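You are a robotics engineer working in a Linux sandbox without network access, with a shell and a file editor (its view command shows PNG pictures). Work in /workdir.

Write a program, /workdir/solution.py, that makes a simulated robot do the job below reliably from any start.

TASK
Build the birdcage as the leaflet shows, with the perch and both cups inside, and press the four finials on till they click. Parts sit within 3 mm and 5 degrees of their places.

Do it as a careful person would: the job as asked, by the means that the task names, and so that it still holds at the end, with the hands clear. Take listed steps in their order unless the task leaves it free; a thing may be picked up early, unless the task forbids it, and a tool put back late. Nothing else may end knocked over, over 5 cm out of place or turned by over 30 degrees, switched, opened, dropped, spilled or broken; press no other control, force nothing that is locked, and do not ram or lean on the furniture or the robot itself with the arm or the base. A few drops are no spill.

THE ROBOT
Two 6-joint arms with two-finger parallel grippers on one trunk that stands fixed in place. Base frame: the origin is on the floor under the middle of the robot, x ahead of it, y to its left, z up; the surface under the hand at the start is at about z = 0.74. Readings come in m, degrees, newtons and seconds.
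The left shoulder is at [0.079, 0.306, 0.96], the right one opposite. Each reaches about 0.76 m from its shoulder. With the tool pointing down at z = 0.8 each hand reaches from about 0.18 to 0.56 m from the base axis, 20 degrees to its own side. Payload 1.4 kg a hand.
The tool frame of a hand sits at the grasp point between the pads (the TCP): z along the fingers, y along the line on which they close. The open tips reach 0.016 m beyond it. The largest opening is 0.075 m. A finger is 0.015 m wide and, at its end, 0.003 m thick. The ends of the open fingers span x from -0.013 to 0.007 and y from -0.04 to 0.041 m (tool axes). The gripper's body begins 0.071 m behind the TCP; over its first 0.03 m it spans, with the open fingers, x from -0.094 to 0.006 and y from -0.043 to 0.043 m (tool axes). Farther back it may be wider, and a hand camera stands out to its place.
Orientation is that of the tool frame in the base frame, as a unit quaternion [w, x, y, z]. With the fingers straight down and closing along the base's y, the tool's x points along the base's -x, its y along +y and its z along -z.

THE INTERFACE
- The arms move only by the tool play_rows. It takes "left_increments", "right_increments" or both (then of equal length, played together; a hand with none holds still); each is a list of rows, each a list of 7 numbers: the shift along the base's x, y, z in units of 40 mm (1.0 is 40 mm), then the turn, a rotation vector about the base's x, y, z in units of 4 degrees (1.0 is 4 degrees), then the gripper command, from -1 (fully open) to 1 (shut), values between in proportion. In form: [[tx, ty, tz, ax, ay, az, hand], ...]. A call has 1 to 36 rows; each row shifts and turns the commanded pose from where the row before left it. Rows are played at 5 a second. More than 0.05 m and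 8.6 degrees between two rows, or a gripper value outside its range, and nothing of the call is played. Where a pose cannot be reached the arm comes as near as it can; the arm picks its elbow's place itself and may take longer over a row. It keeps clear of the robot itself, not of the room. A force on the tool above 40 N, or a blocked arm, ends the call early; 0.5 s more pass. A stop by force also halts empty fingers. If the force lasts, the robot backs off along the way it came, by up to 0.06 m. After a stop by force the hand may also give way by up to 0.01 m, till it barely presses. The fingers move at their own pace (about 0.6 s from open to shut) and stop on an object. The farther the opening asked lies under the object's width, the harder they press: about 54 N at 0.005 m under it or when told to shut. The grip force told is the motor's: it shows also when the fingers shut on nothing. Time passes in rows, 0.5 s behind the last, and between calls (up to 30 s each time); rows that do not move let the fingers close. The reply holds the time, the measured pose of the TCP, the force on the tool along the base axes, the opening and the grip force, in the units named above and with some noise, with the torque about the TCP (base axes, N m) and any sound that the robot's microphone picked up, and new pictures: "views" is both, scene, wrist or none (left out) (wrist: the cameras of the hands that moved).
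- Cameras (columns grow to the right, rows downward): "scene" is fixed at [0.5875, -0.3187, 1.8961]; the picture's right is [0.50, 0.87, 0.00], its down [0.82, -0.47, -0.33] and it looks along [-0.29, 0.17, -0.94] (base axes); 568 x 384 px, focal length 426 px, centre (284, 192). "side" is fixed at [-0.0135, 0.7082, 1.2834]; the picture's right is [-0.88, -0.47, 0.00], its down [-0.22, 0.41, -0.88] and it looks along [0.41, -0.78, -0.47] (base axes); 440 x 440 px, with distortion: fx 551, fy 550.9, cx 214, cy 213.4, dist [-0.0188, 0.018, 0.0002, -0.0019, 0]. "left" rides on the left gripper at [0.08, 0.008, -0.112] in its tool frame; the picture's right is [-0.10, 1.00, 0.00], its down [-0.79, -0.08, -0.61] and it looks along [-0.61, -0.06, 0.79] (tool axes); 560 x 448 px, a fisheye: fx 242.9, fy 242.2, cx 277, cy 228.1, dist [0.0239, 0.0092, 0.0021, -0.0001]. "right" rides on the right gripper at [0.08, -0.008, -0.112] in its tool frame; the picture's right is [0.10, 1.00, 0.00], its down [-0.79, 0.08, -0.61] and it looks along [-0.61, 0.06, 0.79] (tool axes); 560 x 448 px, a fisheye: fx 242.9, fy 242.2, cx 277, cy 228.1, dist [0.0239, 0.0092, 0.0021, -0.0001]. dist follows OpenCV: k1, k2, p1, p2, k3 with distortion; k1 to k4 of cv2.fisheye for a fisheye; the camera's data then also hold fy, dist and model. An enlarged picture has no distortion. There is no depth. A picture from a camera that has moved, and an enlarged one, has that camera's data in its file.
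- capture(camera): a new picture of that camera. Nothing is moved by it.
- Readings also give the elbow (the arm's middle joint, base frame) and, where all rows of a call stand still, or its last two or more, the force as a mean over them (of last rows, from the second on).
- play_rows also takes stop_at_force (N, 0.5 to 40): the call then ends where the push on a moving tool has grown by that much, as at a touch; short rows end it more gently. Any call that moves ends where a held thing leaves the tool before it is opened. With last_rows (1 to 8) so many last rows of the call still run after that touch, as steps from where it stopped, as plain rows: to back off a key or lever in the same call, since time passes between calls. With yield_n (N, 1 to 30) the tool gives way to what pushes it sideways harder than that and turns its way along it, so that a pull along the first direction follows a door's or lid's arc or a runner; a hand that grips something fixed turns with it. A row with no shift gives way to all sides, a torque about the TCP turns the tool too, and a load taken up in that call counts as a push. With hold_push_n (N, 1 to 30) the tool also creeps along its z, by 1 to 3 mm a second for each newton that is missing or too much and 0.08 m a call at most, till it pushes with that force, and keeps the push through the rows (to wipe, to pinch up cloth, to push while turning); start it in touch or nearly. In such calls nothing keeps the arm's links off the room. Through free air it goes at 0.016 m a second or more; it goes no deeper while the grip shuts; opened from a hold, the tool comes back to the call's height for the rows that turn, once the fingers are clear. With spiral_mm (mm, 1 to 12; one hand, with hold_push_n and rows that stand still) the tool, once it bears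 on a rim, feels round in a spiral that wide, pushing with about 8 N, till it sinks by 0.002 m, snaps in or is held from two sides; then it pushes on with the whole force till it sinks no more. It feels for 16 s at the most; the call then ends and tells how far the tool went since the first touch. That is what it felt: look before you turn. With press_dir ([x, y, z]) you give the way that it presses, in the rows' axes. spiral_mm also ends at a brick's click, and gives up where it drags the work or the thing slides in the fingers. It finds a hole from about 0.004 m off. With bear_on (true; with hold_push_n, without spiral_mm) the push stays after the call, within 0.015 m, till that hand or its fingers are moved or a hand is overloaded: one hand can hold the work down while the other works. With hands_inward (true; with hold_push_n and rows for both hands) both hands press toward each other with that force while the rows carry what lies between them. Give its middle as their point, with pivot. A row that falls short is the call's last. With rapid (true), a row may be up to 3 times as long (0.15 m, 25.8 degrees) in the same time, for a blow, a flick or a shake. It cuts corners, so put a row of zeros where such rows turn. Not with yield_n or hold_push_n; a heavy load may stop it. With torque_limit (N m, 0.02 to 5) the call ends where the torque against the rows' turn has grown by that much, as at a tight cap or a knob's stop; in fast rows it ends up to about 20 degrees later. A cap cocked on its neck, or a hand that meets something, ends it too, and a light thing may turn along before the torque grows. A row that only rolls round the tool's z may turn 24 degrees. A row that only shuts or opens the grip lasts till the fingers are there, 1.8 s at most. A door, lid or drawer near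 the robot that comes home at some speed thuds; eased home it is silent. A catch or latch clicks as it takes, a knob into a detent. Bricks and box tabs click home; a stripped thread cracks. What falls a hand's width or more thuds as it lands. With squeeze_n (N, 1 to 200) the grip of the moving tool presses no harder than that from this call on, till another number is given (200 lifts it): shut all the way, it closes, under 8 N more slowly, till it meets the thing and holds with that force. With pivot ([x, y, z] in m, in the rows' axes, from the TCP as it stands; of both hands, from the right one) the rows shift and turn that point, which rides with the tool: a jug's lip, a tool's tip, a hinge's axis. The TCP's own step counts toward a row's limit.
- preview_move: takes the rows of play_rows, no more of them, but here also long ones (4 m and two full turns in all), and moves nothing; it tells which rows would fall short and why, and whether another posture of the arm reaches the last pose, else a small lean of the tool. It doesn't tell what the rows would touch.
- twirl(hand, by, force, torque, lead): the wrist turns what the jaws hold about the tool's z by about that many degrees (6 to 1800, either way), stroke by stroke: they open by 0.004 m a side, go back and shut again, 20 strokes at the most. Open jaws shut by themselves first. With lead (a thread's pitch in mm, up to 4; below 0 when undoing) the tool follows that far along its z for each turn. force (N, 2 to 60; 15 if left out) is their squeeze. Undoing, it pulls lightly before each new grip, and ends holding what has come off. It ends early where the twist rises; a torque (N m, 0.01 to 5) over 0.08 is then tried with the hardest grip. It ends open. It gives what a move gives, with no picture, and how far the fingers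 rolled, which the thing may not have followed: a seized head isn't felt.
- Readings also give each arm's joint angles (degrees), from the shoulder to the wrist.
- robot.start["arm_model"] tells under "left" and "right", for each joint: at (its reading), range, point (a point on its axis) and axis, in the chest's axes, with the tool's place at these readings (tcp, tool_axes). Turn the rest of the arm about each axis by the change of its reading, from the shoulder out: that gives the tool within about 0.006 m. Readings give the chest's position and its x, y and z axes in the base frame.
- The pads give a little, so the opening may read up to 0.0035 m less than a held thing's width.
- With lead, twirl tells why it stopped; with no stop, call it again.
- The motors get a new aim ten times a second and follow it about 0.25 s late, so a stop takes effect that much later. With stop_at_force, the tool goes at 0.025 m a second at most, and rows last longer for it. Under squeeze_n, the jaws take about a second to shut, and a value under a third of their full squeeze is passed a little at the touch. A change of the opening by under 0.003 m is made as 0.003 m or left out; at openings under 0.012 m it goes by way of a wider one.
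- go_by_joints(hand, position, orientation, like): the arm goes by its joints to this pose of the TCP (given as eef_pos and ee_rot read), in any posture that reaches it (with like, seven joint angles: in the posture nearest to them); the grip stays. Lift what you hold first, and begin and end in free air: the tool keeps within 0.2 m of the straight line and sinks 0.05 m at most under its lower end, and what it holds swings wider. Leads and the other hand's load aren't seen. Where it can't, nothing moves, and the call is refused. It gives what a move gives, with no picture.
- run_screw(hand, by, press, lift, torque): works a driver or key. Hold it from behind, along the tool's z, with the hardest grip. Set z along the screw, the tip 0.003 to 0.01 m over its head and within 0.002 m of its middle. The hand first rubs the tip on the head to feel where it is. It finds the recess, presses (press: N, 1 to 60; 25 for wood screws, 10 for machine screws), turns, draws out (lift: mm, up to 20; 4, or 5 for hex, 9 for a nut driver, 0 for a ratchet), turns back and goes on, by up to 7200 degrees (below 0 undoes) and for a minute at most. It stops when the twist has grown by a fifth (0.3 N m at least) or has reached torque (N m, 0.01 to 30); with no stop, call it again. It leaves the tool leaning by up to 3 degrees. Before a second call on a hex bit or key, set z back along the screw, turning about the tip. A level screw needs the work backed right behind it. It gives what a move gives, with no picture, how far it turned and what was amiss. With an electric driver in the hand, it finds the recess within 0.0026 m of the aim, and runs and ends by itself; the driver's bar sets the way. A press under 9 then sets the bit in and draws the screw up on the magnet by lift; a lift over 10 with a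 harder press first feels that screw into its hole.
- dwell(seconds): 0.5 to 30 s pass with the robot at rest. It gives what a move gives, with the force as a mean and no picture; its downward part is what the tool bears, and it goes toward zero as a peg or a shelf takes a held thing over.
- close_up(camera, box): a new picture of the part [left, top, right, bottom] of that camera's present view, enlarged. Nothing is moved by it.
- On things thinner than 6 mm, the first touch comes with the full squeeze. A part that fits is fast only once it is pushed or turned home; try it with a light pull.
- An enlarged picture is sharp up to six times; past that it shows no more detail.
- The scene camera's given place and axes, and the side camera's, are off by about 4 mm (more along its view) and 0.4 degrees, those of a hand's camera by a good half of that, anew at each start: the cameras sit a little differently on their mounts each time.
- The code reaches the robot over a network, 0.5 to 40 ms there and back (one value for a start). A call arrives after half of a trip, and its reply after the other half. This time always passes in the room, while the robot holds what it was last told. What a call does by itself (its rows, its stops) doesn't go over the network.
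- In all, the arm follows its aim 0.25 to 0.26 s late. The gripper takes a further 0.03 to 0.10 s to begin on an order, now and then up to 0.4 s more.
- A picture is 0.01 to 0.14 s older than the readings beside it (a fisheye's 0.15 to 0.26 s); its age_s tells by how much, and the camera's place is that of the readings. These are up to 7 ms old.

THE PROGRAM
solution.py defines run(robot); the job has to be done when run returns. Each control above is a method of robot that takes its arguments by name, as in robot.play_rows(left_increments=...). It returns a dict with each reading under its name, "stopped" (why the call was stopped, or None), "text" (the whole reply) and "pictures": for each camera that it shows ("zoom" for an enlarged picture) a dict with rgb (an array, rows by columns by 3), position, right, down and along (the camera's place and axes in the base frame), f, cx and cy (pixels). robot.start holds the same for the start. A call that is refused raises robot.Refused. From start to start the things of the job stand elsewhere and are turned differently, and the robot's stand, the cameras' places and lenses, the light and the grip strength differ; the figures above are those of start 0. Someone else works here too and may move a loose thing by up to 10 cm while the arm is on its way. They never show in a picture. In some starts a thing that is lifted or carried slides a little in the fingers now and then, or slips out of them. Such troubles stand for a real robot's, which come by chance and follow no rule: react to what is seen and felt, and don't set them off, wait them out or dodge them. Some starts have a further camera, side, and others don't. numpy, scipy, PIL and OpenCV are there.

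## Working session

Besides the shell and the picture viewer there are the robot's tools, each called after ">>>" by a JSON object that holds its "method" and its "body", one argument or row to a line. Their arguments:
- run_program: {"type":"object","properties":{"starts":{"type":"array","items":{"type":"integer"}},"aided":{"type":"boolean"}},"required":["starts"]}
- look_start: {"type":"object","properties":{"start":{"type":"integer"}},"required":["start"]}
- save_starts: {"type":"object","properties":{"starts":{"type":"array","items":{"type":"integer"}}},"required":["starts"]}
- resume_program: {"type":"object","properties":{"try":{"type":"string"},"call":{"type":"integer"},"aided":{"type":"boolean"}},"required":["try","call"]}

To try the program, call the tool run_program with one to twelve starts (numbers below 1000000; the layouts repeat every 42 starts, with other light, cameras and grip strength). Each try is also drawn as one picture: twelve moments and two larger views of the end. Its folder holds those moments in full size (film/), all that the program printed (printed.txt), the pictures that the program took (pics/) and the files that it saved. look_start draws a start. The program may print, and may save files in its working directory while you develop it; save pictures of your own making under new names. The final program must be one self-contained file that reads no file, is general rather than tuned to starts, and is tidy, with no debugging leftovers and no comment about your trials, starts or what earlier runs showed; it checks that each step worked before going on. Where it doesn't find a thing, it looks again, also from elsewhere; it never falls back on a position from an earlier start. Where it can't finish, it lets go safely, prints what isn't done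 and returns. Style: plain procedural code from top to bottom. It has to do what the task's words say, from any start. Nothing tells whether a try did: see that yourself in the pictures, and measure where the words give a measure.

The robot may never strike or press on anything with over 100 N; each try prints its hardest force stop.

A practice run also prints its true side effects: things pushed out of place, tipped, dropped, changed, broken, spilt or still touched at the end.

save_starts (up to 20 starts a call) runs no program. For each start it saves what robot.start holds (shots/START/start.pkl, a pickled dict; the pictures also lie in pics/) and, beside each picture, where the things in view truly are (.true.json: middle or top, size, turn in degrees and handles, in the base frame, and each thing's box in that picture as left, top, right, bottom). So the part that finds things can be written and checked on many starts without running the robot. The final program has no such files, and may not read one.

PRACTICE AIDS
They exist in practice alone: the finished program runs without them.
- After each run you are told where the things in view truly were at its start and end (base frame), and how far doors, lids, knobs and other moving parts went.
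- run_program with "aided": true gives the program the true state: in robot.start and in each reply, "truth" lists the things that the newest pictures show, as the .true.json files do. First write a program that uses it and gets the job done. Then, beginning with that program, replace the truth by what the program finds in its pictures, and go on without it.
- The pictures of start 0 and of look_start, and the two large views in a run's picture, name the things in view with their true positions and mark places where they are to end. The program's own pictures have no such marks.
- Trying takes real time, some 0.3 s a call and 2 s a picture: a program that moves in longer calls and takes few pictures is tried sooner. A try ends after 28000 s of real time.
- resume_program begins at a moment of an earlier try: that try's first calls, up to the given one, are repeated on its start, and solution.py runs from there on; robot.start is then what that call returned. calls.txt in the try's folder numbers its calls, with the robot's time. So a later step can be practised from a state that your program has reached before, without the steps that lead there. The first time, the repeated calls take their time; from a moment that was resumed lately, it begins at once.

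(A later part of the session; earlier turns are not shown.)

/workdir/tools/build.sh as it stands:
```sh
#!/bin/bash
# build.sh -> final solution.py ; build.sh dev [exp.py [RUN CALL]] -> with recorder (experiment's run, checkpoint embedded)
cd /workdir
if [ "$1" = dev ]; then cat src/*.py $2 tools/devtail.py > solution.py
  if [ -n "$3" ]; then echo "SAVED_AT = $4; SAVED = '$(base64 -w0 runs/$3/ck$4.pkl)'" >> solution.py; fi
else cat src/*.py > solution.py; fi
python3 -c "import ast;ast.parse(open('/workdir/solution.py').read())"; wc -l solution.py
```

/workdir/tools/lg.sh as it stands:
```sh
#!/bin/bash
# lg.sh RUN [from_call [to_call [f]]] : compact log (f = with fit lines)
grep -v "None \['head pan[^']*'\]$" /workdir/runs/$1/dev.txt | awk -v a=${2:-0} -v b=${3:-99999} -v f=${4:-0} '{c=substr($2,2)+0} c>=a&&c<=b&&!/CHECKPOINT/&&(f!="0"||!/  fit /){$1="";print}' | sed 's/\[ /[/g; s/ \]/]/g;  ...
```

```bash
cd /workdir; cat src/60_survey.py src/70_planning.py
```

```text
# ---------------------------------------------------------------- finding things from above

WORK_AREA = ((0.16, 0.76), (-0.8, 0.62))      # in x and in y


def landing(cam, points, height, bases):
    """The spots on the table, or on top of one of the bases, that show at these points from this height over them."""
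    pixels = project(cam, points)
    spots = on_level(cam, pixels, TABLE + height)
    for part, T in sorted(bodies_of(bases), key=lambda body: body[1][2, 3]):
        low, high = part['blocks'][0]
        higher = on_level(cam, pixels, T[2, 3] + high[2] + height)
        local = apply(inv(T), higher)
        spots = np.where(((local > low) & (local < high))[..., :2].all(-1, keepdims=True), higher, spots)
    return spots - height * Z


def covered(cam, points, bases=()):
    """Which points are out of the picture, or show behind or in front of a known thing other than the bases."""
    beyond = landing(cam, points, 2 * MM, bases) + 2 * MM * Z
    screens = [PLATFORM] + bodies_of(THINGS) + cam['screens']
    return ~in_frame(cam, project(cam, points)) | hidden(cam['T'][:3, 3], beyond, screens)


def scan(cam, bodies, yaws, count, bases):
    """The likeliest few places for bodies that are given in a frame standing on the table."""
    size = norm(corners_of(bodies)[:, :2]).max()
    cell, grain = (0.11, 0.005) if size > 0.05 else (0.05, 0.002)
    colours = np.unique(np.hstack([part['edges'][:, 12] for part, _ in bodies])).astype(int)
    fits = np.max([colour_map(cam, COLOURS[c]) for c in colours], 0)
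    coloured = on_level(cam, np.argwhere(fits > 0.3)[:, ::-1], TABLE + 0.01)[:, :2]
    shifts = np.array(list(itertools.product(np.arange(-0.55 * cell, 0.55 * cell, grain), repeat=2)))
    found = []
    for middle in itertools.product(*(np.arange(low, high, cell) + cell / 2 for low, high in WORK_AREA)):
        if (np.abs(coloured - middle).max(1) < cell / 2 + size / 4).sum() < (100 if size > 0.05 else 2):
            continue
        spots = np.c_[shifts + middle, np.full(len(shifts), TABLE + 0.008)]
        free = shifts[~covered(cam, spots, bases)]
        level = int(np.clip(np.log2(grain * cam['f'] / norm(spots[0] - cam['T'][:3, 3])) + 0.6, 0, 3))
        for yaw in yaws if len(free) else []:
            moved = [(part, place(*middle, TABLE, yaw) @ T) for part, T in bodies]
            e = expected_edges(cam, moved, [], np.eye(6)[:2])
            pick = RNG.permutation(len(e['pixels']))[:200]
            if len(pick) > 20:
                score = match(cam, e, pick, free, level) / (len(pick) + 10)
                found.append((score.max(), *(free[score.argmax()] + middle), yaw))
    best = []
    for _, x, y, yaw in sorted(found, reverse=True):
        if len(best) < count and all(np.hypot(x - T[0, 3], y - T[1, 3]) > min(size, 0.04) for T in best):
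            best.append(place(x, y, TABLE, yaw))
    return best


def overlap(cam, part, T):
    """How well a body's silhouette and the patch of its colour round it cover each other, from 0 to 1."""
    hull = cv2.convexHull((project(cam, corners_of([(part, T)])) * 16).astype(np.int32))
    inside = cv2.fillConvexPoly(np.zeros(cam['rgb'].shape[:2], np.float32), hull, 1, shift=4)
    size = int(np.sqrt(inside.sum()) / 3) * 2 + 1
    seen = colour_map(cam, COLOURS[int(part['edges'][0, 12])]) * cv2.dilate(inside, np.ones((size, size)))
    return np.minimum(seen, inside).sum() / (np.maximum(seen, inside).sum() + 1)


def examine(robot, source, cam, guess, variants, favour=0.0):
    """Fit each variant of a thing to a close-up round a guess: the best one's share, index and place."""
    bodies = [[(part, guess @ T) for part, T in variant] for variant in variants]
    zoom = enlarged(robot, source, cam, corners_of(sum(bodies, [])))
    size = norm(corners_of(variants[0])[:, :2]).max()
    ahead = unit(guess[:3, 3] - cam['T'][:3, 3])
    twists = np.vstack([freedom(guess, (4, 4, 0), (0, 0, min(0.3 / size, 20))), np.r_[ahead * 6 * MM, 0, 0, 0]])
    fits = [fit([zoom], variant, twists, [PLATFORM] + bodies_of(THINGS)) for variant in bodies]
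    covers = [overlap(zoom, variant[0][0], f['move'] @ variant[0][1]) for f, variant in zip(fits, bodies)]
    k = int(np.argmax(np.array([f['share'] for f in fits]) + 2.5 * np.array(covers) + favour))
    T = fits[k]['move'] @ guess
    T = place(*on_level(cam, project(cam, T[:3, 3]), guess[2, 3]), yaw_of(T))
    return max(fits[k]['share'], covers[k] - 0.3), k, T


def rests_of(name):
    """The ways a loose thing may lie on the table: the yaws to scan, and the poses to tell apart up close."""
    if name in FINIALS or name in CUPS and name in FALLEN:
        return np.arange(0, 360, 45), [turn(a * DEG * Z) @ lying(name) for a in range(0, 360, 60)] + [np.eye(4)]
    yaws = {'floor': np.arange(0, 180, 8), 'roof': np.arange(0, 180, 8), 'leaflet': np.arange(-15, 16, 5)}
    return yaws.get(name, [0]), [np.eye(4)] + [turn(np.pi * Z)] * (name == 'floor')


def parts_on(name):
    return {'rack': {part: IN_RACK[part] for part in racked()}, 'floor': PLACED}.get(name, {})


def enter(name, T):
    THINGS.update({name: T, **{part: T @ seat for part, seat in parts_on(name).items()}})


def spot(robot, source, cam, names):
    """Look for things of one kind in a picture, and enter those that are found."""
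    names = [name for name in names if name not in [*THINGS, *PLACED, *in_hand()]]
    if not names:
        return
    yaws, rests = rests_of(names[0])
    variants = [[(shape_of(name), rest @ T) for name, T in {names[0]: np.eye(4), **parts_on(names[0])}.items()]
                for rest in rests]
    bases = [base for base in ('floor', 'rack', 'roof') if base in THINGS and FALLEN & {*names} & {*CUPS, *FINIALS}]
    doubtful = []
    for guess in scan(cam, variants[0], np.array(yaws) * DEG, len(names) + 3, bases):
        point = guess[:3, 3] + 0.008 * Z
        if names and not covered(cam, point[None], bases)[0]:
            guess[:3, 3] = landing(cam, point, 0.008, bases)
            share, k, T = examine(robot, source, cam, guess, variants)
            if share > 0.55 and vacant(T):
                enter(names.pop(0), T @ rests[k])
            elif share > 0.35 and not any(norm((tried - T)[:2, 3]) < 0.025 for tried in SPOILT):
                doubtful.append((share, T, rests[k]))
    for _, T, rest in sorted(doubtful, key=lambda d: -d[0]):
        if names and vacant(T):
            enter(names.pop(0), T @ rest)


def vacant(T):
    """Whether no known thing takes up this spot."""
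    return gap(carried(T, np.array([[0, 0, 0.008, 0.0]])), bodies_of(THINGS)) > 3 * MM


def from_above(robot):
    cam = camera(robot.capture(camera='scene')['pictures']['scene'])
    return dict(cam, screens=arm_bodies('left') + arm_bodies('right'))


def spot_all(robot, source, cam):
    for names in (['floor'], ['roof'], ['leaflet'], ['rack'], ['water cup'], FINIALS, ['seed cup']):
        spot(robot, source, cam, names)


def in_hand():
    return [arm['load'][0] for arm in ARMS.values() if arm['load']]


def racked():
    """The parts that ought to stand in the rack."""
    return [name for name in IN_RACK if name not in [*PLACED, *FALLEN, *in_hand()]]


def missing():
    return [name for name in ['floor', 'rack', 'roof', *IN_RACK, *CUPS, *FINIALS] if name not in [*THINGS, *in_hand()]]


def footing(name, T):
    """The level frame under a thing at this pose, on the table or on whatever it has landed on."""
    level = corners_of([(shape_of(name), T)])[:, 2].min()
    return place(*apply(T, grip_of(name)['point'])[:2], level if level > TABLE + 6 * MM else TABLE, yaw_of(T))


def loose():
    return [name for name in ['roof', *CUPS, *FINIALS] if name in THINGS and name not in PLACED
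            and (name in FALLEN or footing(name, THINGS[name])[2, 3] == TABLE)]


def forget_moved(robot, cam):
    """Forget the loose things that a picture from above no longer shows at their places."""
    for name in loose():
        T = THINGS.pop(name)
        guess = footing(name, T)
        if covered(cam, guess[None, :3, 3] + 0.008 * Z)[0] \
                or examine(robot, 'scene', cam, guess, [[(shape_of(name), inv(guess) @ T)]])[0] > 0.4:
            THINGS[name] = T


def survey(robot, anew=False):
    """Find whatever is not known, from above and failing that with the hands' cameras."""
    if missing() or anew:
        for hand in ARMS:
            park(robot, hand)
        cam = from_above(robot)
        forget_moved(robot, cam)
        spot_all(robot, 'scene', cam)
    for x, y in itertools.product((0.45, 0.28, 0.6), (-0.15, -0.45, 0.15)):
        hand = 'left' if y > 0 else 'right'
        options = viewpoints(hand, (x, y, TABLE), (0.22, 0.3), 0.045) if missing() and not ARMS[hand]['load'] else []
        if len(options):
            park(robot, other(hand))
            travel(robot, hand, options[np.argmax(leeway(options) + RNG.normal(size=len(options)) * 0.1)])
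            spot_all(robot, hand, snapshot(robot, hand))
    for name in [name for name in missing() if name in IN_RACK and 'rack' in THINGS]:
        FALLEN.discard(name)        # it may have dropped back into its slot, which the hand will see
        THINGS[name] = THINGS['rack'] @ IN_RACK[name]
    if missing():
        raise Trouble('nowhere to be seen: ' + ', '.join(missing()))


def wake(robot):
    for table in (THINGS, PLACED, FALLEN, SPOILT):
        table.clear()
    for hand in SIDE:
        T = reading(robot.start, hand)
        ARMS[hand] = {'aim': T, 'grip': -1.0, 'load': None, 'heard': '', 'error': np.zeros(len(ERROR_SPREAD)),
                      'doubt': np.diag(ERROR_SPREAD ** 2), 'looked from': joints(hand, T)}
    take_readings(robot.start)
    for hand in SIDE:
        find_mount(hand, robot.start['pictures'][hand])


# ---------------------------------------------------------------- choosing grasps and places

HOVER = 0.05        # how far over a thing the open hand stops to look at it
CLEAR = 0.025       # how far over its seat's mouth a part is brought
TILTS = np.array([pointing(0, tilt) for tilt in np.arange(-180, 180, 5) * DEG])


def grasps_of(name, T, askew=False):
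    """Tool poses in a thing's frame that close about level and come from above while it stands at T.

    Askew, they take no heed of how it is turned."""
    grip, upright = grip_of(name), turn(-rotation_of(T) * bool(askew))
    yaws = np.array([shift(grip['point']) @ upright @ turn(yaw * Z) for yaw in grip['yaws']])
    grasps = np.vstack(yaws[:, None] @ TILTS @ shift(-grip['pad']))
    tools = T @ grasps
    return grasps[(np.abs(tools[:, 2, 1]) < 0.27) & (tools[:, 2, 2] < -0.55)]


def ease(hand, tools, height):
    """How well tool poses, and the way up from them, suit an arm; below -5 they cannot be taken."""
    free = np.minimum(leeway(posture(hand, tools)), leeway(posture(hand, shift(height * Z) @ tools)))
    tilt = np.arctan2(-tools[..., 2, 0], -tools[..., 2, 2])
    score = np.minimum(free / (25 * DEG), 1) - 0.5 * (tilt / (45 * DEG) - 0.25) ** 2 - 2 * np.abs(tools[..., 2, 1])
    return np.where((free > 4 * DEG) & (np.abs(tilt) < 56 * DEG), score, -9)


def roominess(hand, tools, height, opening, bodies):
    """The same for the room round the hand."""
    lifts = np.array([shift(h * Z) for h in np.linspace(0, height, int(height / 0.03) + 2)])
    room = room_for(hand, posture(hand, lifts[:, None] @ tools), opening, bodies).min(0)
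    return np.where(room > 2.5 * MM, np.minimum(room / (8 * MM), 1), -9)


def shunned(tools):
    """How like these tool poses are to grasps that have failed."""
    return sum(np.exp(-((tools - T) ** 2 * [1, 1, 1, 600]).sum((-1, -2)) / 0.6) for T in SPOILT)


def plan_move(name, goals, drop, costs=0.0, askew=0.0):
    """The best hand, grasp and goal for lifting a thing and lowering it by so much to a goal.

    Askew is how much wider the hand opens in order to pinch it whichever way it lies."""
    start, goals, opening, plans = THINGS[name], np.array(goals), grip_of(name)['opening'] + askew, []
    for hand in ARMS:
        grasps = grasps_of(name, start, askew)
        grasps = grasps[ease(hand, start @ grasps, HOVER) > -5]
        score = ease(hand, goals[:, None] @ grasps, drop) - np.reshape(costs, (-1, 1))
        score += ease(hand, start @ grasps, HOVER) - np.minimum(0.7 * shunned(start @ grasps), 2.5)
        useful = np.nonzero(score.max(0) > -5)[0]
        if not len(useful):
            continue
        bodies = obstacles(name) if name == 'floor' else obstacles()
        score[:, useful] += roominess(hand, start @ grasps[useful], HOVER, opening, bodies)
        order = np.argsort(-score, axis=None)[:min((score > -4).sum(), 3000)]
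        for first in range(0, len(order), 200):
            goal, grasp = np.unravel_index(order[first:first + 200], score.shape)
            total = score[goal, grasp] + roominess(hand, goals[goal] @ grasps[grasp], drop, opening, obstacles(name))
            k = total.argmax()
            if total[k] > -4:
                plans.append({'score': total[k], 'name': name, 'hand': hand, 'grasp': grasps[grasp[k]],
                              'goal': goals[goal[k]], 'askew': askew})
                break
    return best_of(plans)


def best_of(plans):
    return max(filter(None, plans), key=lambda plan: plan['score'], default=None)


def approach_of(name):
    """How high over its seat a part arrives: a panel has to pass the posts' pins too."""
    return grip_of(name)['depth'] + CLEAR + (0.015 if name in PANELS else 0)


def reach(name, floors):
    """For floor poses and each of a part's seats, how well the best grasp suits both taking and fitting."""
    goals = floors[:, None, None] @ SEATS[kind_of(name)]
    result = np.full(goals.shape[:3], -9.0)
    for hand in ARMS:
        grasps = grasps_of(name, THINGS[name])
        taking = ease(hand, THINGS[name] @ grasps, HOVER)
        for grasp, score in zip(grasps[taking > -5], taking[taking > -5]):
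            result = np.maximum(result, np.minimum(score, ease(hand, goals @ grasp, approach_of(name))))
    return result.max(-1)


def worst_reach(names, floors, free):
    """How well like parts can be shared out among these seats, judged by the hardest one."""
    table = [reach(name, floors) for name in names]
    return np.max([np.min([np.ones(len(floors))] + [row[:, k] for row, k in zip(table, order)], 0)
                   for order in itertools.permutations(free, len(names))], 0)


def free_seats(name):
    taken = [T[:3, 3] for T in PLACED.values()] + [np.ones(3)]
    return [k for k, seat in enumerate(SEATS[kind_of(name)]) if norm(taken - seat[0, :3, 3]).min() > MM]


@contextlib.contextmanager
def imagining(floor, placed):
    """Plan as if the floor lay at this pose with these further parts, as {name: seat}, built in."""
    saved = dict(THINGS), dict(PLACED)
    PLACED.update(placed)
    THINGS.update({name: floor @ seat for name, seat in PLACED.items()}, floor=floor)
    yield
    for table, entries in zip((THINGS, PLACED), saved):
        table.clear()
        table.update(entries)


def rehearse(names, known):
    """Plans that fit all these parts, in the order whose hardest move is the easiest; none if they cannot be."""
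    key = tuple((name, *free_seats(name)) for name in names)
    if key not in known:
        orders, floor = [], THINGS['floor']
        for name, k in [(name, k) for name in names for k in free_seats(name)]:
            plan = plan_move(name, floor @ SEATS[kind_of(name)][k], approach_of(name))
            if plan:
                with imagining(floor, {name: inv(floor) @ plan['goal']}):
                    orders.append([plan] + rehearse([like for like in names if like != name], known))
        known[key] = max((plans for plans in orders if len(plans) == len(names)), key=merit, default=[])
    return known[key]


def merit(plans):
    scores = [plan['score'] for plan in plans] or [-9]
    return min(scores) + 0.1 * np.mean(scores)


def footprint(T, margin):
    """The floor's place and the room round it, as a body."""
    return bulk(((-106 - margin, -81 - margin, 0), (106 + margin, 81 + margin, 200))), T


def floor_places():
    """Poses in front of the robot where the floor would be clear of all big things."""
    floors = np.array([place(x, y, TABLE, yaw * DEG) for x in np.arange(0.28, 0.43, 0.02)
                       for y in np.arange(-0.2, 0.15, 0.02) for yaw in range(0, 360, 15)])
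    balls = carried(floors, part_balls(SHAPES['floor']))
    room = gap(balls, bodies_of(name for name in THINGS if name not in ['floor', *CUPS, *FINIALS]))
    return floors[(room > 0.018) & (balls[..., 0].min(1) > 0.215)]


def rehearse_cage(floor):
    """The merit of the hardest step of building the cage on a floor that lies at this pose."""
    placed, merits = {}, []
    for step in (['perch'], POSTS, PANELS[:3], ['door panel'], ['roof']):
        with imagining(floor, placed):
            plans = rehearse(step, {})
        placed.update({plan['name']: inv(floor) @ plan['goal'] for plan in plans})
        merits.append(merit(plans))
    return min(merits)


def work_place():
    """Where the floor should lie so that the arms can bring every part to its seat."""
    floors = floor_places()
    score = worst_reach(POSTS, floors, range(4))
    best = np.argsort(-score)[:150]
    floors, score = floors[best], score[best]
    for names in (['perch'], ['long panel'], ['door panel'], ['short panel 1', 'short panel 2'], ['roof']):
        score = np.minimum(score, worst_reach(names, floors, range(len(names))))
    score = np.minimum(score, [handiness(FINIALS[0], shift(-0.25 * Y) @ T[None], T)[0] for T in floors])
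    score += [0.1 * np.clip((plan_move('floor', [T], 0.03) or {'score': 0})['score'] / 3, 0, 1) for T in floors]
    rehearsed = []
    for k in np.argsort(-score)[:10]:
        rehearsed.append((rehearse_cage(floors[k]), k))
        if max(rehearsed)[0] > 3.7 - 0.15 * len(rehearsed):
            break
    if max(rehearsed)[0] < -5:
        raise Trouble('there is no place to build the cage')
    return floors[max(rehearsed)[1]]


def plan_floor(goal):
    """Bring the floor to its place, or as near to it as one grasp allows."""
    floors = floor_places()
    floors = floors[gap(carried(floors, part_balls(SHAPES['floor'])), bodies_of(CUPS + FINIALS)) > 0.012]
    costs = 1.5 + 4 * norm(floors[:, :3, 3] - goal[:3, 3]) + 0.7 * norm(floors[:, :3, 0] - goal[:3, 0])
    return plan_move('floor', [goal, *floors], 0.03, np.r_[0, costs])


def handiness(name, spots, floor):
    """How well a round part could be brought from each of these spots to the hardest of its seats."""
    grasps = np.array([[shift(grip_of(name)['point']) @ pointing(yaw * DEG, tilt * DEG) for yaw in range(0, 360, 30)]
                       for tilt in (0, 15, 30, 45)])
    result = []
    for hand in ARMS:
        taking = ease(hand, spots[:, None, None] @ grasps, HOVER).max(-1)
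        fitting = ease(hand, floor @ SEATS[kind_of(name)][:, :1, None] @ grasps, approach_of(name)).max(-1)
        result.append(np.minimum(taking[:, None], fitting).max(-1))
    return np.max(result, 0).min(-1)


def room_round(name, floor):
    """What a small part has to keep out of: a cup the floor's place, a finial also the cage's shadow."""
    return footprint(floor, 70 if name in FINIALS else 15)


def lies(name):
    return THINGS[name][2, 2] < 0.7


def awkward(name, floor):
    """Whether a cup or a finial has to be moved before it can be fitted."""
    T = THINGS[name]
    near = gap(carried(T, part_balls(shape_of(name))), [room_round(name, floor)]) < 0
    return lies(name) or near or footing(name, T)[2, 3] > TABLE or handiness(name, T[None], floor)[0] < 0.2


def plan_aside(name, floor):
    """Stand a cup or a finial on an open, handy spot; a finial that is hard to stand up is first laid handier."""
    spots = np.array([place(x, y, TABLE) for x in np.arange(0.24, 0.56, 0.04) for y in np.arange(-0.6, 0.45, 0.04)])
    balls = carried(spots, np.array([[0, 0, 0, 0.03]]))
    room = gap(balls, bodies_of(other for other in THINGS if other != name))
    free = (room > 0.012) & (gap(balls, [room_round(name, floor)]) > 0)
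    spots, room = spots[free], room[free]
    cost = 0.5 * norm(spots[:, :3, 3] - THINGS[name][:3, 3]) + 8 * np.maximum(0.04 - room, 0)
    cost += np.minimum(2 * (0.7 - np.minimum(handiness(name, spots, floor), 0.7)), 2)
    spots = np.vstack(spots[:, None] @ [turn(yaw * DEG * Z) for yaw in range(0, 360, 30)])
    cost = np.repeat(cost, 12)
    leans = np.array([0, 10, 20] if lies(name) else [0]) * DEG
    rests = np.array([shift(lying(name)[2, 3] * np.sin(lean) * Z) @ turn(lean * Y) for lean in leans])
    plan = plan_move(name, np.vstack(spots[:, None] @ rests), 0.03, np.ravel(cost[:, None] + 2 * leans))
    if not lies(name) or plan and plan['score'] > 1.5:
        return plan
    grasps, laid = grasps_of(name, lying(name)), spots @ lying(name)
    grasps = grasps[(rests[-1] @ grasps)[:, 2, 2] < -0.55]
    handy = np.max([np.minimum(ease(hand, laid[:, None] @ grasps, HOVER),
                               ease(hand, (spots @ rests[-1])[:, None] @ grasps, 0.03)).max(-1) for hand in ARMS], 0)
    cost += 2 * (1 - np.maximum(handy, -1)) + (norm(spots[:, :3, 3] - THINGS[name][:3, 3]) < 0.05)
    return best_of([plan, plan_move(name, laid, 0.03, cost)]) or plan_move(name, laid, 0.03, cost, 0.011)


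def plan_pull(goal):
    """Where the floor cannot be gripped: how to draw it nearer by a recess, along a line through its middle."""
    floor, bodies, plans = THINGS['floor'], obstacles('floor'), []
    turns = np.array([pointing(yaw * DEG, tilt * DEG) for yaw in ROUND for tilt in (0, 10, 20, 30, 40)])
    for (x, y), length, hand in itertools.product(RECESSES.values(), (-0.1, -0.06, 0.06, 0.1), ARMS):
        way = floor[:3, :3] @ unit(np.array([x, y, 0.0])) * length
        if gap(carried(shift(way) @ floor, part_balls(SHAPES['floor'])), bodies[1:]) < 0.01:
            continue
        tools = shift(apply(floor, (x * MM, y * MM, (FLOOR_TOP - 6) * MM))) @ turns @ shift(-FINGERTIP)
        score = np.min([ease(hand, T, HOVER) + roominess(hand, T, HOVER, 0, bodies)
                        for T in (tools, shift(way) @ tools)], 0)
        if score.max() > -4:
            plans.append({'score': score.max() + 30 * way @ unit(goal[:3, 3] - floor[:3, 3]), 'hand': hand,
                          'hook': inv(floor) @ tools[score.argmax()], 'way': way})
    return best_of(plans)
```

```bash
cd /workdir; cat src/75_handling.py src/55_looking.py; cat exp/drops.py; ls runs/019_start36 | grep ck
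```

```text
# ---------------------------------------------------------------- taking and setting down

def settle(robot, hand, T, tolerance):
    """Creep to a true tool pose against the joints' friction."""
    for _ in range(3):
        if norm(true_tool(hand)[:3, 3] - T[:3, 3]) > tolerance:
            play(robot, hand, [aimed(hand) + 0.6 * (posture(hand, T) - joints(hand, ARMS[hand]['read']))])


def commanded(hand):
    return true_tool(hand, aimed(hand))


def nudge(robot, hand, move, step=0.01, **options):
    """Move the commanded pose by a motion of the world, which keeps its lead over the friction."""
    T = commanded(hand)
    return play(robot, hand, paced(hand, [aimed(hand), *posture(hand, between(T, move @ T, 4))], step), **options)


def levers(hand):
    """How far the tool rises for a radian of each joint."""
    heights = frames(hand, aimed(hand) + 1e-6 * np.eye(7, 6))[-1][:, 2, 3]
    return (heights[:6] - heights[6]) / 1e-6


def give(hand):
    """How far the soft joints give for each newton that the hand presses down with."""
    return (levers(hand) ** 2 / STIFFNESS).sum()


def press_down(robot, hand, depth, force):
    """Lower the hand by up to this depth, in small steps, till it bears with this force."""
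    longest = np.clip(7 * give(hand), 1.5 * MM, 3.5 * MM)
    for step in np.diff(np.linspace(0, depth, int(np.ceil(max(depth, 0) / longest)) + 1)):
        if ARMS[hand]['force'][2] > force:
            break
        if play(robot, hand, posture(hand, between(commanded(hand), shift(-step * Z) @ commanded(hand), 2))):
            break


def unload(robot, hand):
    """Take back the push that the soft joints store."""
    if ARMS[hand]['force'][2] > 4:
        nudge(robot, hand, shift((ARMS[hand]['force'][2] - 2) * give(hand) * Z), 0.005)


def see(robot, hand, names, slack):
    """Find things with a hand's camera, small ones also in a close-up."""
    cam, points = snapshot(robot, hand), corners_of(bodies_of(names))
    cams = [cam] if np.ptp(points, axis=0).max() > 0.06 else [cam, enlarged(robot, hand, cam, points)]
    if not locate(hand, cams, names, slack):
        lose(names[0])


def see_rest(robot, hand, name, T):
    """Look closely at how a small part near this pose has come to rest; gives its pose, or None."""
    rests, guess = rests_of(name)[1], footing(name, T)
    favour = np.array([0.2 * (angle((guess @ rest)[:3, 2], T[:3, 2]) < 30 * DEG) for rest in rests])
    variants = [[(shape_of(name), rest)] for rest in rests]
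    share, k, found = examine(robot, hand, snapshot(robot, hand), guess, variants, favour)
    return found @ rests[k] if share > 0.45 else None


def lose(name):
    """Forget a thing that is not where it was, with what stands on it, so that it is looked for anew."""
    for gone in cage() if name == 'floor' else ['rack', *racked()] if name in racked() else [name]:
        del THINGS[gone]
    raise Trouble(f'the {name} is not where it was')


def cage():
    return ['floor', *PLACED]


def see_load(hand, cams, slack=0.0):
    """Find how the load sits between the fingers: about as it was gripped, unless it has clearly slid or swung.

    Slack (mm) is given with pictures of the other hand, which show the load better but the fingers not at all."""
    arm, tool = ARMS[hand], true_tool(hand)
    name, screens = arm['load'][0], [PLATFORM] + bodies_of(THINGS)
    pad, T = tool @ shift(grip_of(name)['pad']), tool @ arm['gripped']

    def seen(drop, shifts, turns):
        twists = np.vstack([freedom(pad, np.hypot(shifts, slack), np.hypot(turns, slack / 3)),
                            freedom(T, turns=(0, 0, 3 * (name == 'roof')))])
        found = fit(cams, [(shape_of(name), shift(-drop * Z) @ T)], twists, screens)
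        pose = found['move'] @ shift(-drop * Z) @ T
        possible = not drop or found['count'] > 25 and pose[2, 3] > arm['plan']['goal'][2, 3] - 5 * MM
        return found['share'] * possible, inv(tool) @ pose

    share, held = seen(0, (1, 0.4, 1), (0.5, 1, 0.5))
    if share < (0.72 if slack else 0.62):
        slid = max((seen(drop, (3, 0.6, 3), (1.2, 5, 1.2)) for drop in (0.002, 0.01, 0.02)), key=lambda s: s[0])
        if slid[0] > max(share + (0.05 if slack else 0.12), 0.45):
            share, held = slid
            arm['gripped'] = held
    if share > 0.3:
        arm['load'] = (name, held)
    if share > 0.55 and (slack or name == 'roof'):
        arm['gripped'] = held


def take(robot, plan):
    """Come down on a thing, looking on the way, grip it and lift it."""
    name, hand, grasp = plan['name'], plan['hand'], plan['grasp']
    arm, grip = ARMS[hand], grip_of(name)
    park(robot, other(hand))
    arm['grip'] = 1 - 2 * (grip['opening'] + plan['askew']) / WIDEST
    travel(robot, hand, posture(hand, shift(HOVER * Z) @ THINGS[name] @ grasp))
    if name in loose() and len(rests_of(name)[1]) > 1:
        expected = THINGS.pop(name)
        seen = see_rest(robot, hand, name, expected)
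        if seen is not None:
            THINGS[name] = seen
        if seen is None or angle(seen[:3, 2], expected[:3, 2]) > 20 * DEG:
            raise Trouble(f'the {name} does not lie as it seemed')
    see(robot, hand, [name] + [n for n in ['rack', *racked()] if name in racked() and n != name], 2.5)
    line(robot, hand, shift(0.022 * Z) @ THINGS[name] @ grasp)
    see(robot, hand, [name], 1.0)
    line(robot, hand, THINGS[name] @ grasp, 0.01)
    settle(robot, hand, THINGS[name] @ grasp, MM)
    held = inv(true_tool(hand)) @ THINGS[name]
    set_grip(robot, hand, 0, squeeze_n=grip['squeeze'])
    if abs(arm['opening'] - grip['width'] + MM) > 3.5 * MM + plan['askew']:
        set_grip(robot, hand, grip['opening'] + plan['askew'], squeeze_n=200)
        nudge(robot, hand, shift(HOVER * Z))
        lose(name)
    arm['gripped'] = shift((held - inv(grasp))[:3, 3] * [1, 0, 1]) @ inv(grasp)
    arm['load'] = (name, arm['gripped'])
    arm['plan'] = dict(plan, start=THINGS.pop(name), tries=0)
    if nudge(robot, hand, shift(grip['lift'] * Z)):
        raise Trouble(f'the {name} does not lift')


def let_go(robot, hand, T):
    """Open the hand, leaving its load at T, and draw it up."""
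    arm = ARMS[hand]
    unload(robot, hand)
    name, arm['load'] = arm['load'][0], None
    THINGS[name] = T
    set_grip(robot, hand, grip_of(name)['opening'], squeeze_n=200)
    nudge(robot, hand, shift(0.03 * Z), 0.012)


def set_down(robot, hand, goal):
    """Carry the load to a place on the table and let it go there once it stands."""
    arm = ARMS[hand]
    travel(robot, hand, posture(hand, shift(0.035 * Z) @ goal @ inv(arm['load'][1])))
    cams = [snapshot(robot, hand)]
    if arm['load'][0] in IN_RACK:
        locate(hand, cams, ['rack', *racked()], 0.5)
    see_load(hand, cams)
    line(robot, hand, shift(0.003 * Z) @ goal @ inv(arm['load'][1]), 0.008)
    press_down(robot, hand, 0.009, 3)
    let_go(robot, hand, goal)


def put_down(robot, hand, goal):
    """Set the load on the table, and look at how it has come to rest."""
    name = ARMS[hand]['load'][0]
    set_down(robot, hand, goal)
    if name in CUPS + FINIALS:
        seen = see_rest(robot, hand, name, THINGS.pop(name))
        if seen is not None:
            THINGS[name] = seen
    else:
        see(robot, hand, [name], 3)


def pull_floor(robot, plan):
    """Hook the fingertips into a recess and slide the floor over the table; it then has to be found anew."""
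    hand = plan['hand']
    park(robot, other(hand))
    ARMS[hand]['grip'] = 1 - 2 * 0.004 / WIDEST
    travel(robot, hand, posture(hand, shift(0.03 * Z) @ THINGS['floor'] @ plan['hook']))
    see(robot, hand, ['floor'], 2.5)
    line(robot, hand, THINGS['floor'] @ plan['hook'], 0.008)
    settle(robot, hand, THINGS['floor'] @ plan['hook'], MM)
    del THINGS['floor']
    nudge(robot, hand, shift(plan['way']), 0.006, stop_at_force=25)
    nudge(robot, hand, shift(-0.008 * unit(plan['way'])))
    nudge(robot, hand, shift(HOVER * Z))
    line(robot, hand, shift(0.03 * Z) @ commanded(hand))


def draw_back(robot, hand):
    """Raise a hand, with what it holds, till it is clear of everything."""
    arm = ARMS[hand]
    unload(robot, hand)
    heights = np.arange(0, 0.2, 0.01)
    q = posture(hand, np.array([shift(h * Z) for h in heights]) @ commanded(hand))
    count = np.argmax(np.r_[leeway(q) < 0, True])
    room = room_for(hand, q[:count], arm['opening'], surroundings(hand), arm['load']) if count else [0]
    height = heights[np.argmax(np.minimum(room, 0.012))]
    if height and nudge(robot, hand, shift(height * Z), stop_at_force=20) and arm['load']:
        let_go(robot, hand, load_pose(hand))        # it is stuck fast


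# ---------------------------------------------------------------- looking with a hand's camera

def enlarged(robot, name, cam, points):
    """A close-up of a camera's view that holds these points."""
    pixels = project(cam, points)
    rows, columns = cam['rgb'].shape[:2]
    aspect, least = (np.array([columns / rows, 1]), 26) if name == 'scene' else (np.ones(2), 42)
    half = min(max((np.ptp(pixels, axis=0) / aspect).max() / 2 + 6, least), rows / 2.7) * aspect
    middle = np.clip((pixels.min(0) + pixels.max(0)) / 2, half, [columns, rows] - half)
    reply = robot.close_up(camera=name, box=[int(v) for v in (*(middle - half), *(middle + half))])
    return dict(camera(reply['pictures']['zoom']), T=cam['T'], screens=cam['screens'])


def corners_of(bodies):
    return np.vstack([apply(T, s['corners']) for part, T in bodies for s in part['solids']])


def mount(hand, cams):
    """Give pictures of a hand the camera's true place, and the fingers and other arm as screens."""
    arm, tool = ARMS[hand], true_tool(hand)
    fingers = dict(finger_shape(arm['opening'] / MM / 2), blur=1.5 * MM)
    for cam in cams:
        cam.update(T=tool @ arm['mount'], screens=[(fingers, tool)] + arm_bodies(other(hand)))
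    return cams


def snapshot(robot, hand):
    cam = camera(robot.capture(camera=hand)['pictures'][hand])
    ARMS[hand]['read'] = cam['T'] @ inv(ARMS[hand]['told mount'])
    return mount(hand, [cam])[0]


def find_mount(hand, picture):
    """Where a hand's camera really sits, from the open fingers in its picture."""
    arm, cam = ARMS[hand], camera(picture)
    arm['told mount'] = cam['T'] = inv(arm['read']) @ cam['T']
    fits = [fit([cam], [(finger_shape(37.45), np.eye(4))], freedom(cam['T'], [2.5] * 3, [0.25] * 3)) for _ in range(3)]
    arm['mount'] = inv(max(fits, key=lambda f: f['share'])['move']) @ cam['T']


def error_slopes(hand):
    """The twist of the true tool for a unit of each error."""
    e, back = ARMS[hand]['error'], inv(true_tool(hand))
    moves = [true_tool(hand, error=e + 1e-6 * step) @ back for step in np.eye(len(e))]
    return np.array([np.r_[T[:3, 3], T[2, 1], T[0, 2], T[1, 0]] for T in moves]).T / 1e-6


def forget_nearby(hand):
    """What was learnt about the error nearby fades as the arm moves on."""
    arm, q = ARMS[hand], joints(hand, ARMS[hand]['read'])
    keep = np.r_[np.ones(18), [np.exp(-norm(q - arm['looked from']) - 0.01)] * 6]
    arm['error'] = arm['error'] * keep
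    arm['doubt'] = arm['doubt'] * np.outer(keep, keep) + np.diag((1 - keep ** 2) * ERROR_SPREAD ** 2)
    arm['looked from'] = q


def locate(hand, cams, names, slack, least=0.4):
    """Fit things to a hand's pictures, and share the correction between the arm's errors and their place.

    Slack is how far (mm) the things may have slid on the table, all together."""
    arm = ARMS[hand]
    forget_nearby(hand)
    mount(hand, cams)
    bodies, slopes = bodies_of(names), error_slopes(hand)
    middle = corners_of(bodies).mean(0)
    size = norm((corners_of(bodies) - middle)[:, :2]).max()
    own = freedom(shift(middle), (slack, slack, 0), (0, 0, min(slack * MM / size / DEG, 15)))
    spread = slopes @ arm['doubt'] @ slopes.T + own.T @ own
    twists = np.linalg.cholesky(spread).T
    screens = [PLATFORM] + bodies_of(name for name in THINGS if name not in names)
    screens += load_bodies(hand) + load_bodies(other(hand))
    found = fit(cams, bodies, twists, screens)
    for scale in (1.6, 3, 2.2):
        wider = fit(cams, bodies, twists * scale, screens) if found['share'] < 0.6 else found
        found = wider if wider['share'] > found['share'] + 0.015 * scale else found
    if found['share'] < least:
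        return False
    seen = np.linalg.solve(spread, found['twist'])
    slid = twist(own.T @ own @ seen)
    tool = slid @ inv(found['move']) @ true_tool(hand)
    gain = arm['doubt'] @ slopes.T @ inv(spread)
    arm['error'] = arm['error'] - arm['doubt'] @ slopes.T @ seen
    arm['doubt'] = arm['doubt'] - gain @ (spread - found['unsure'].T @ found['unsure']) @ gain.T
    for _ in range(2):
        rest = inv(true_tool(hand)) @ tool
        arm['error'][18:] += np.r_[rest[:3, 3], rotation_of(rest)]
    for name in names:
        THINGS[name] = slid @ THINGS[name]
    mount(hand, cams)
    return True


def viewpoints(hand, point, distances, room, tilts=(-15, 0, 15, 30, 45)):
    """Clear postures from which the hand looks at a point."""
    poses = [shift(point) @ pointing(yaw, tilt) @ shift(0, 0, -d) for yaw in np.arange(24) * 15 * DEG
             for tilt in np.array(tilts) * DEG for d in distances]
    q = posture(hand, np.array(poses))
    q = q[leeway(q) > 10 * DEG]
    return q[room_for(hand, q, WIDEST, surroundings(hand)) > room] if len(q) else q


def calibrate(robot, hand, sights):
    """Learn an arm's errors by looking at things whose places are known, from postures far apart."""
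    used = []
    for names, slack in sights:
        options = viewpoints(hand, corners_of(bodies_of(names)).mean(0), (0.15, 0.2, 0.25), 0.045)
        options = options[np.abs(options[:, 5]) < 75 * DEG]
        if len(options):
            apart = np.min([norm((options - q) * [1, 1, 1, 1, 1, 0.5]) for q in used], 0) if used else leeway(options)
            travel(robot, hand, options[apart.argmax()])
            if locate(hand, [snapshot(robot, hand)], names, slack):
                used.append(aimed(hand))
    return len(used)


DROPS = {}
def run(robot):
    wake(robot); persist(robot, learn_arms); floor = work_place()
    rng = np.random.default_rng(int(robot.start['left_eef_pos'][0] * 1e4))
    for name in ['post 1', 'door panel', 'post 4', 'long panel', 'perch', 'post 2', 'short panel 2']:
        try:
            plan = best_of(plan_move(name, floor @ s, approach_of(name)) for s in SEATS[kind_of(name)])
            take(robot, plan); DROPS[name] = int(rng.integers(2, 9)); hand = plan['hand']
            travel(robot, hand, posture(hand, shift((approach_of(name) + 0.01) * Z) @ plan['goal'] @ inv(ARMS[hand]['load'][1])))
        except Trouble:
            pass
        try:
            for hand in ARMS: draw_back(robot, hand); park(robot, hand)
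        except Trouble: pass
        cam = from_above(robot); cv2.imwrite(f'drop_{DEV["calls"]:04d}.png', enlarged(robot, 'scene', cam, np.array([[.2, -.1, .74], [.6, .45, .74], [.2, .45, .74], [.6, -.1, .74]]))['rgb'][..., ::-1])
ck118.pkl
ck140.pkl
ck169.pkl
ck193.pkl
ck221.pkl
ck247.pkl
ck273.pkl
ck28.pkl
ck296.pkl
ck330.pkl
ck355.pkl
ck382.pkl
ck434.pkl
ck489.pkl
ck50.pkl
ck541.pkl
ck593.pkl
ck645.pkl
ck665.pkl
ck73.pkl
ck95.pkl
```

```bash
cd /workdir; tools/build.sh dev "" 019_start36 665
```

```text
2154 solution.py
```

>>> {"method": "resume_program", "body": {
  "try": "019_start36",
  "call": 665
}}

```text
start 36: the program ran to its end; ended at 1147 s after 169 calls; force stops 0; side effects: none; picture: runs/021_start36/film.png
truly, at the start (base frame, m): cage floor middle [0.321, 0.023, 0.752], turned 81.0 degrees; grooved post middle [0.387, 0.421, 0.829], turned -90.0 degrees; grooved post middle [0.443, 0.421, 0.829], turned -90.0 degrees; grooved post middle [0.387, 0.369, 0.829], turned -90.0 degrees; grooved post middle [0.443, 0.369, 0.829], turned -90.0 degrees; perch middle [0.3, 0.385, 0.787], turned -90.0 degrees; seed cup middle [0.531, -0.037, 0.756], turned 31.0 degrees; water cup middle [0.184, -0.099, 0.756], turned -143.0 degrees; short panel middle [0.405, 0.309, 0.81], turned 0.0 degrees; short panel middle [0.405, 0.263, 0.81], turned 0.0 degrees; long plain panel middle [0.405, 0.217, 0.81], turned 0.0 degrees; door panel middle [0.405, 0.171, 0.81], turned 0.0 degrees; cage roof middle [0.378, -0.423, 0.78], turned -150.0 degrees; finial middle [0.451, -0.057, 0.749], turned 37.0 degrees; finial middle [0.426, -0.153, 0.749], turned -93.0 degrees; finial middle [0.496, -0.174, 0.749], turned -92.0 degrees
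truly, at the end (base frame, m): cage floor middle [0.319, 0.029, 0.752], turned 0.0 degrees; grooved post middle [0.41, -0.035, 0.831], turned 89.0 degrees; grooved post middle [0.229, 0.093, 0.831], turned -90.0 degrees; grooved post middle [0.23, -0.037, 0.831], turned 0.0 degrees; grooved post middle [0.41, 0.095, 0.831], turned -180.0 degrees; perch middle [0.319, 0.047, 0.789], turned -179.0 degrees; seed cup middle [0.269, 0.0, 0.772], turned 122.0 degrees; water cup middle [0.369, 0.001, 0.772], turned 157.0 degrees; short panel middle [0.23, 0.029, 0.828], turned -90.0 degrees; short panel middle [0.41, 0.029, 0.828], turned -90.0 degrees; long plain panel middle [0.32, 0.094, 0.828], turned 0.0 degrees; door panel middle [0.32, -0.036, 0.828], turned 0.0 degrees; cage roof middle [0.32, 0.029, 0.935], turned -180.0 degrees; finial middle [0.41, 0.095, 0.915], turned -15.0 degrees; finial middle [0.23, -0.037, 0.915], turned 58.0 degrees; finial middle [0.229, 0.093, 0.915], turned -77.0 degrees
clock 1146.7 calls 834 cpu 27
```

```bash
cd /workdir; ls runs | tail -3; W=170 tools/lg.sh 021_start36 | head -80
```

```text
020_start26
020_start7
021_start36
#665 TAKE finial 1 right 2.00 [23 36 126 -6 47 -57]>[5 29 137 -3 50 -68] to [360 -151 749]/-90
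#668 REST finial 1 ('[-3.3 -2.7 0] [0 -0 .3]', 'lies')
#676 held .0162 [1.5 0 -1]
#680 LETGO finial 1 [-1.1 .4 1.3] [-0 .1 0] [-2.4 -1.5 6.5]
#685 REST finial 1 ('[2.2 1.9 0] [-0 -0 -10.2]', 'lies')
#685 TAKE finial 1 right 2.45 [5 29 137 -4 49 -67]>[1 36 128 15 32 90] to [360 -160 742]/90
#688 REST finial 1 ('[-1.1 .7 0] [0 0 .1]', 'lies')
#696 held .0162 [.2 .1 -.7]
#701 LETGO finial 1 [-1 .3 -.8] [0 .2 -.1] [-.9 -1.6 4.9]
#706 REST finial 1 ('[0 -2.5 -1.6] [10 -0 -.2]', 'stands')
#706 TAKE finial 1 right 3.99 [25 31 119 26 11 -66]>[56 10 106 54 1 10] to [231 -28 902]/45
#709 REST finial 1 ('[-1.6 2.8 0] [0 0 -.3]', 'stands')
#717 held .0165 [.6 .1 -1.3]
#722 miss [-1.09 -.21 0] ['post 1', 'roof'] [-1.1 -.2 7.9] [-.9 1 .1] F [.7 -.5 .5]
#726 IN [-0 0 -7] [-.1 -0 -.1] F [.3 0 1.6]
#730 !! play_rows None ['heard: snap']
#732 CLICK True over lowest .7
#732 LETGO finial 1 [.1 .2 -1.3] [.1 -0 -.1] [1.4 1.7 10.9]
#736 SITS finial 1
#736 TAKE finial 2 right 3.96 [12 25 129 19 -17 70]>[37 29 81 52 -5 20] to [411 -27 902]/15
#739 REST finial 2 ('[-2.5 3.1 0] [0 0 -.4]', 'stands')
#747 held .0167 [-.7 .6 -1.8]
#752 miss [-.42 -.47 0] ['post 2', 'roof'] [-.4 -.5 8] [-0 0 -.3] F [1 .4 1.5]
#755 IN [1.2 .3 -5.4] [-.1 -0 -.2] F [0 -.2 1.3]
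#760 !! play_rows None ['heard: snap']
#762 CLICK True over lowest .1
#762 LETGO finial 2 [1.9 1 -1.9] [.4 -.7 -0] [1.9 2.4 9.3]
#766 SITS finial 2
#766 TAKE finial 3 right 3.96 [14 48 88 39 21 -75]>[64 28 82 55 15 -39] to [231 103 902]/105
#769 REST finial 3 ('[-.8 -.5 0] [0 0 .3]', 'stands')
#779 held .0167 [-.5 .3 -2]
#784 miss [-.58 .2 0] ['post 4', 'roof'] [-.6 .2 6.8] [-.2 .1 .3] F [-.1 .9 .7]
#787 IN [.6 .5 -6.4] [-.1 -.1 .2] F [2.2 1.1 .7]
#793 !! play_rows None ['heard: snap']
#795 CLICK True over lowest 1.1
#795 LETGO finial 3 [-.2 2.3 -.9] [.7 .3 0] [-1.8 -1.7 5.2]
#799 SITS finial 3
#799 TAKE finial 4 left 3.81 [-5 10 154 19 -19 85]>[-31 25 87 54 11 -30] to [411 103 902]/-180
#803 REST finial 4 ('[1.8 .5 0] [0 0 1.1]', 'stands')
#812 held .0165 [.4 -.5 -1.6]
#817 miss [.04 -.12 0] ['post 3', 'roof'] [.1 -.1 8.3] [.3 -.2 -.2] F [-.2 1 .5]
#821 IN [1 .4 -7.1] [.1 -.2 .3] F [1.1 -.3 1]
#827 !! play_rows None ['heard: snap']
#829 CLICK True over lowest .3
#829 LETGO finial 4 [5 .6 -1.6] [-.1 -1.2 .4] [1.6 -.8 8.4]
#833 SITS finial 4
#834 cpu 26.754480033
```

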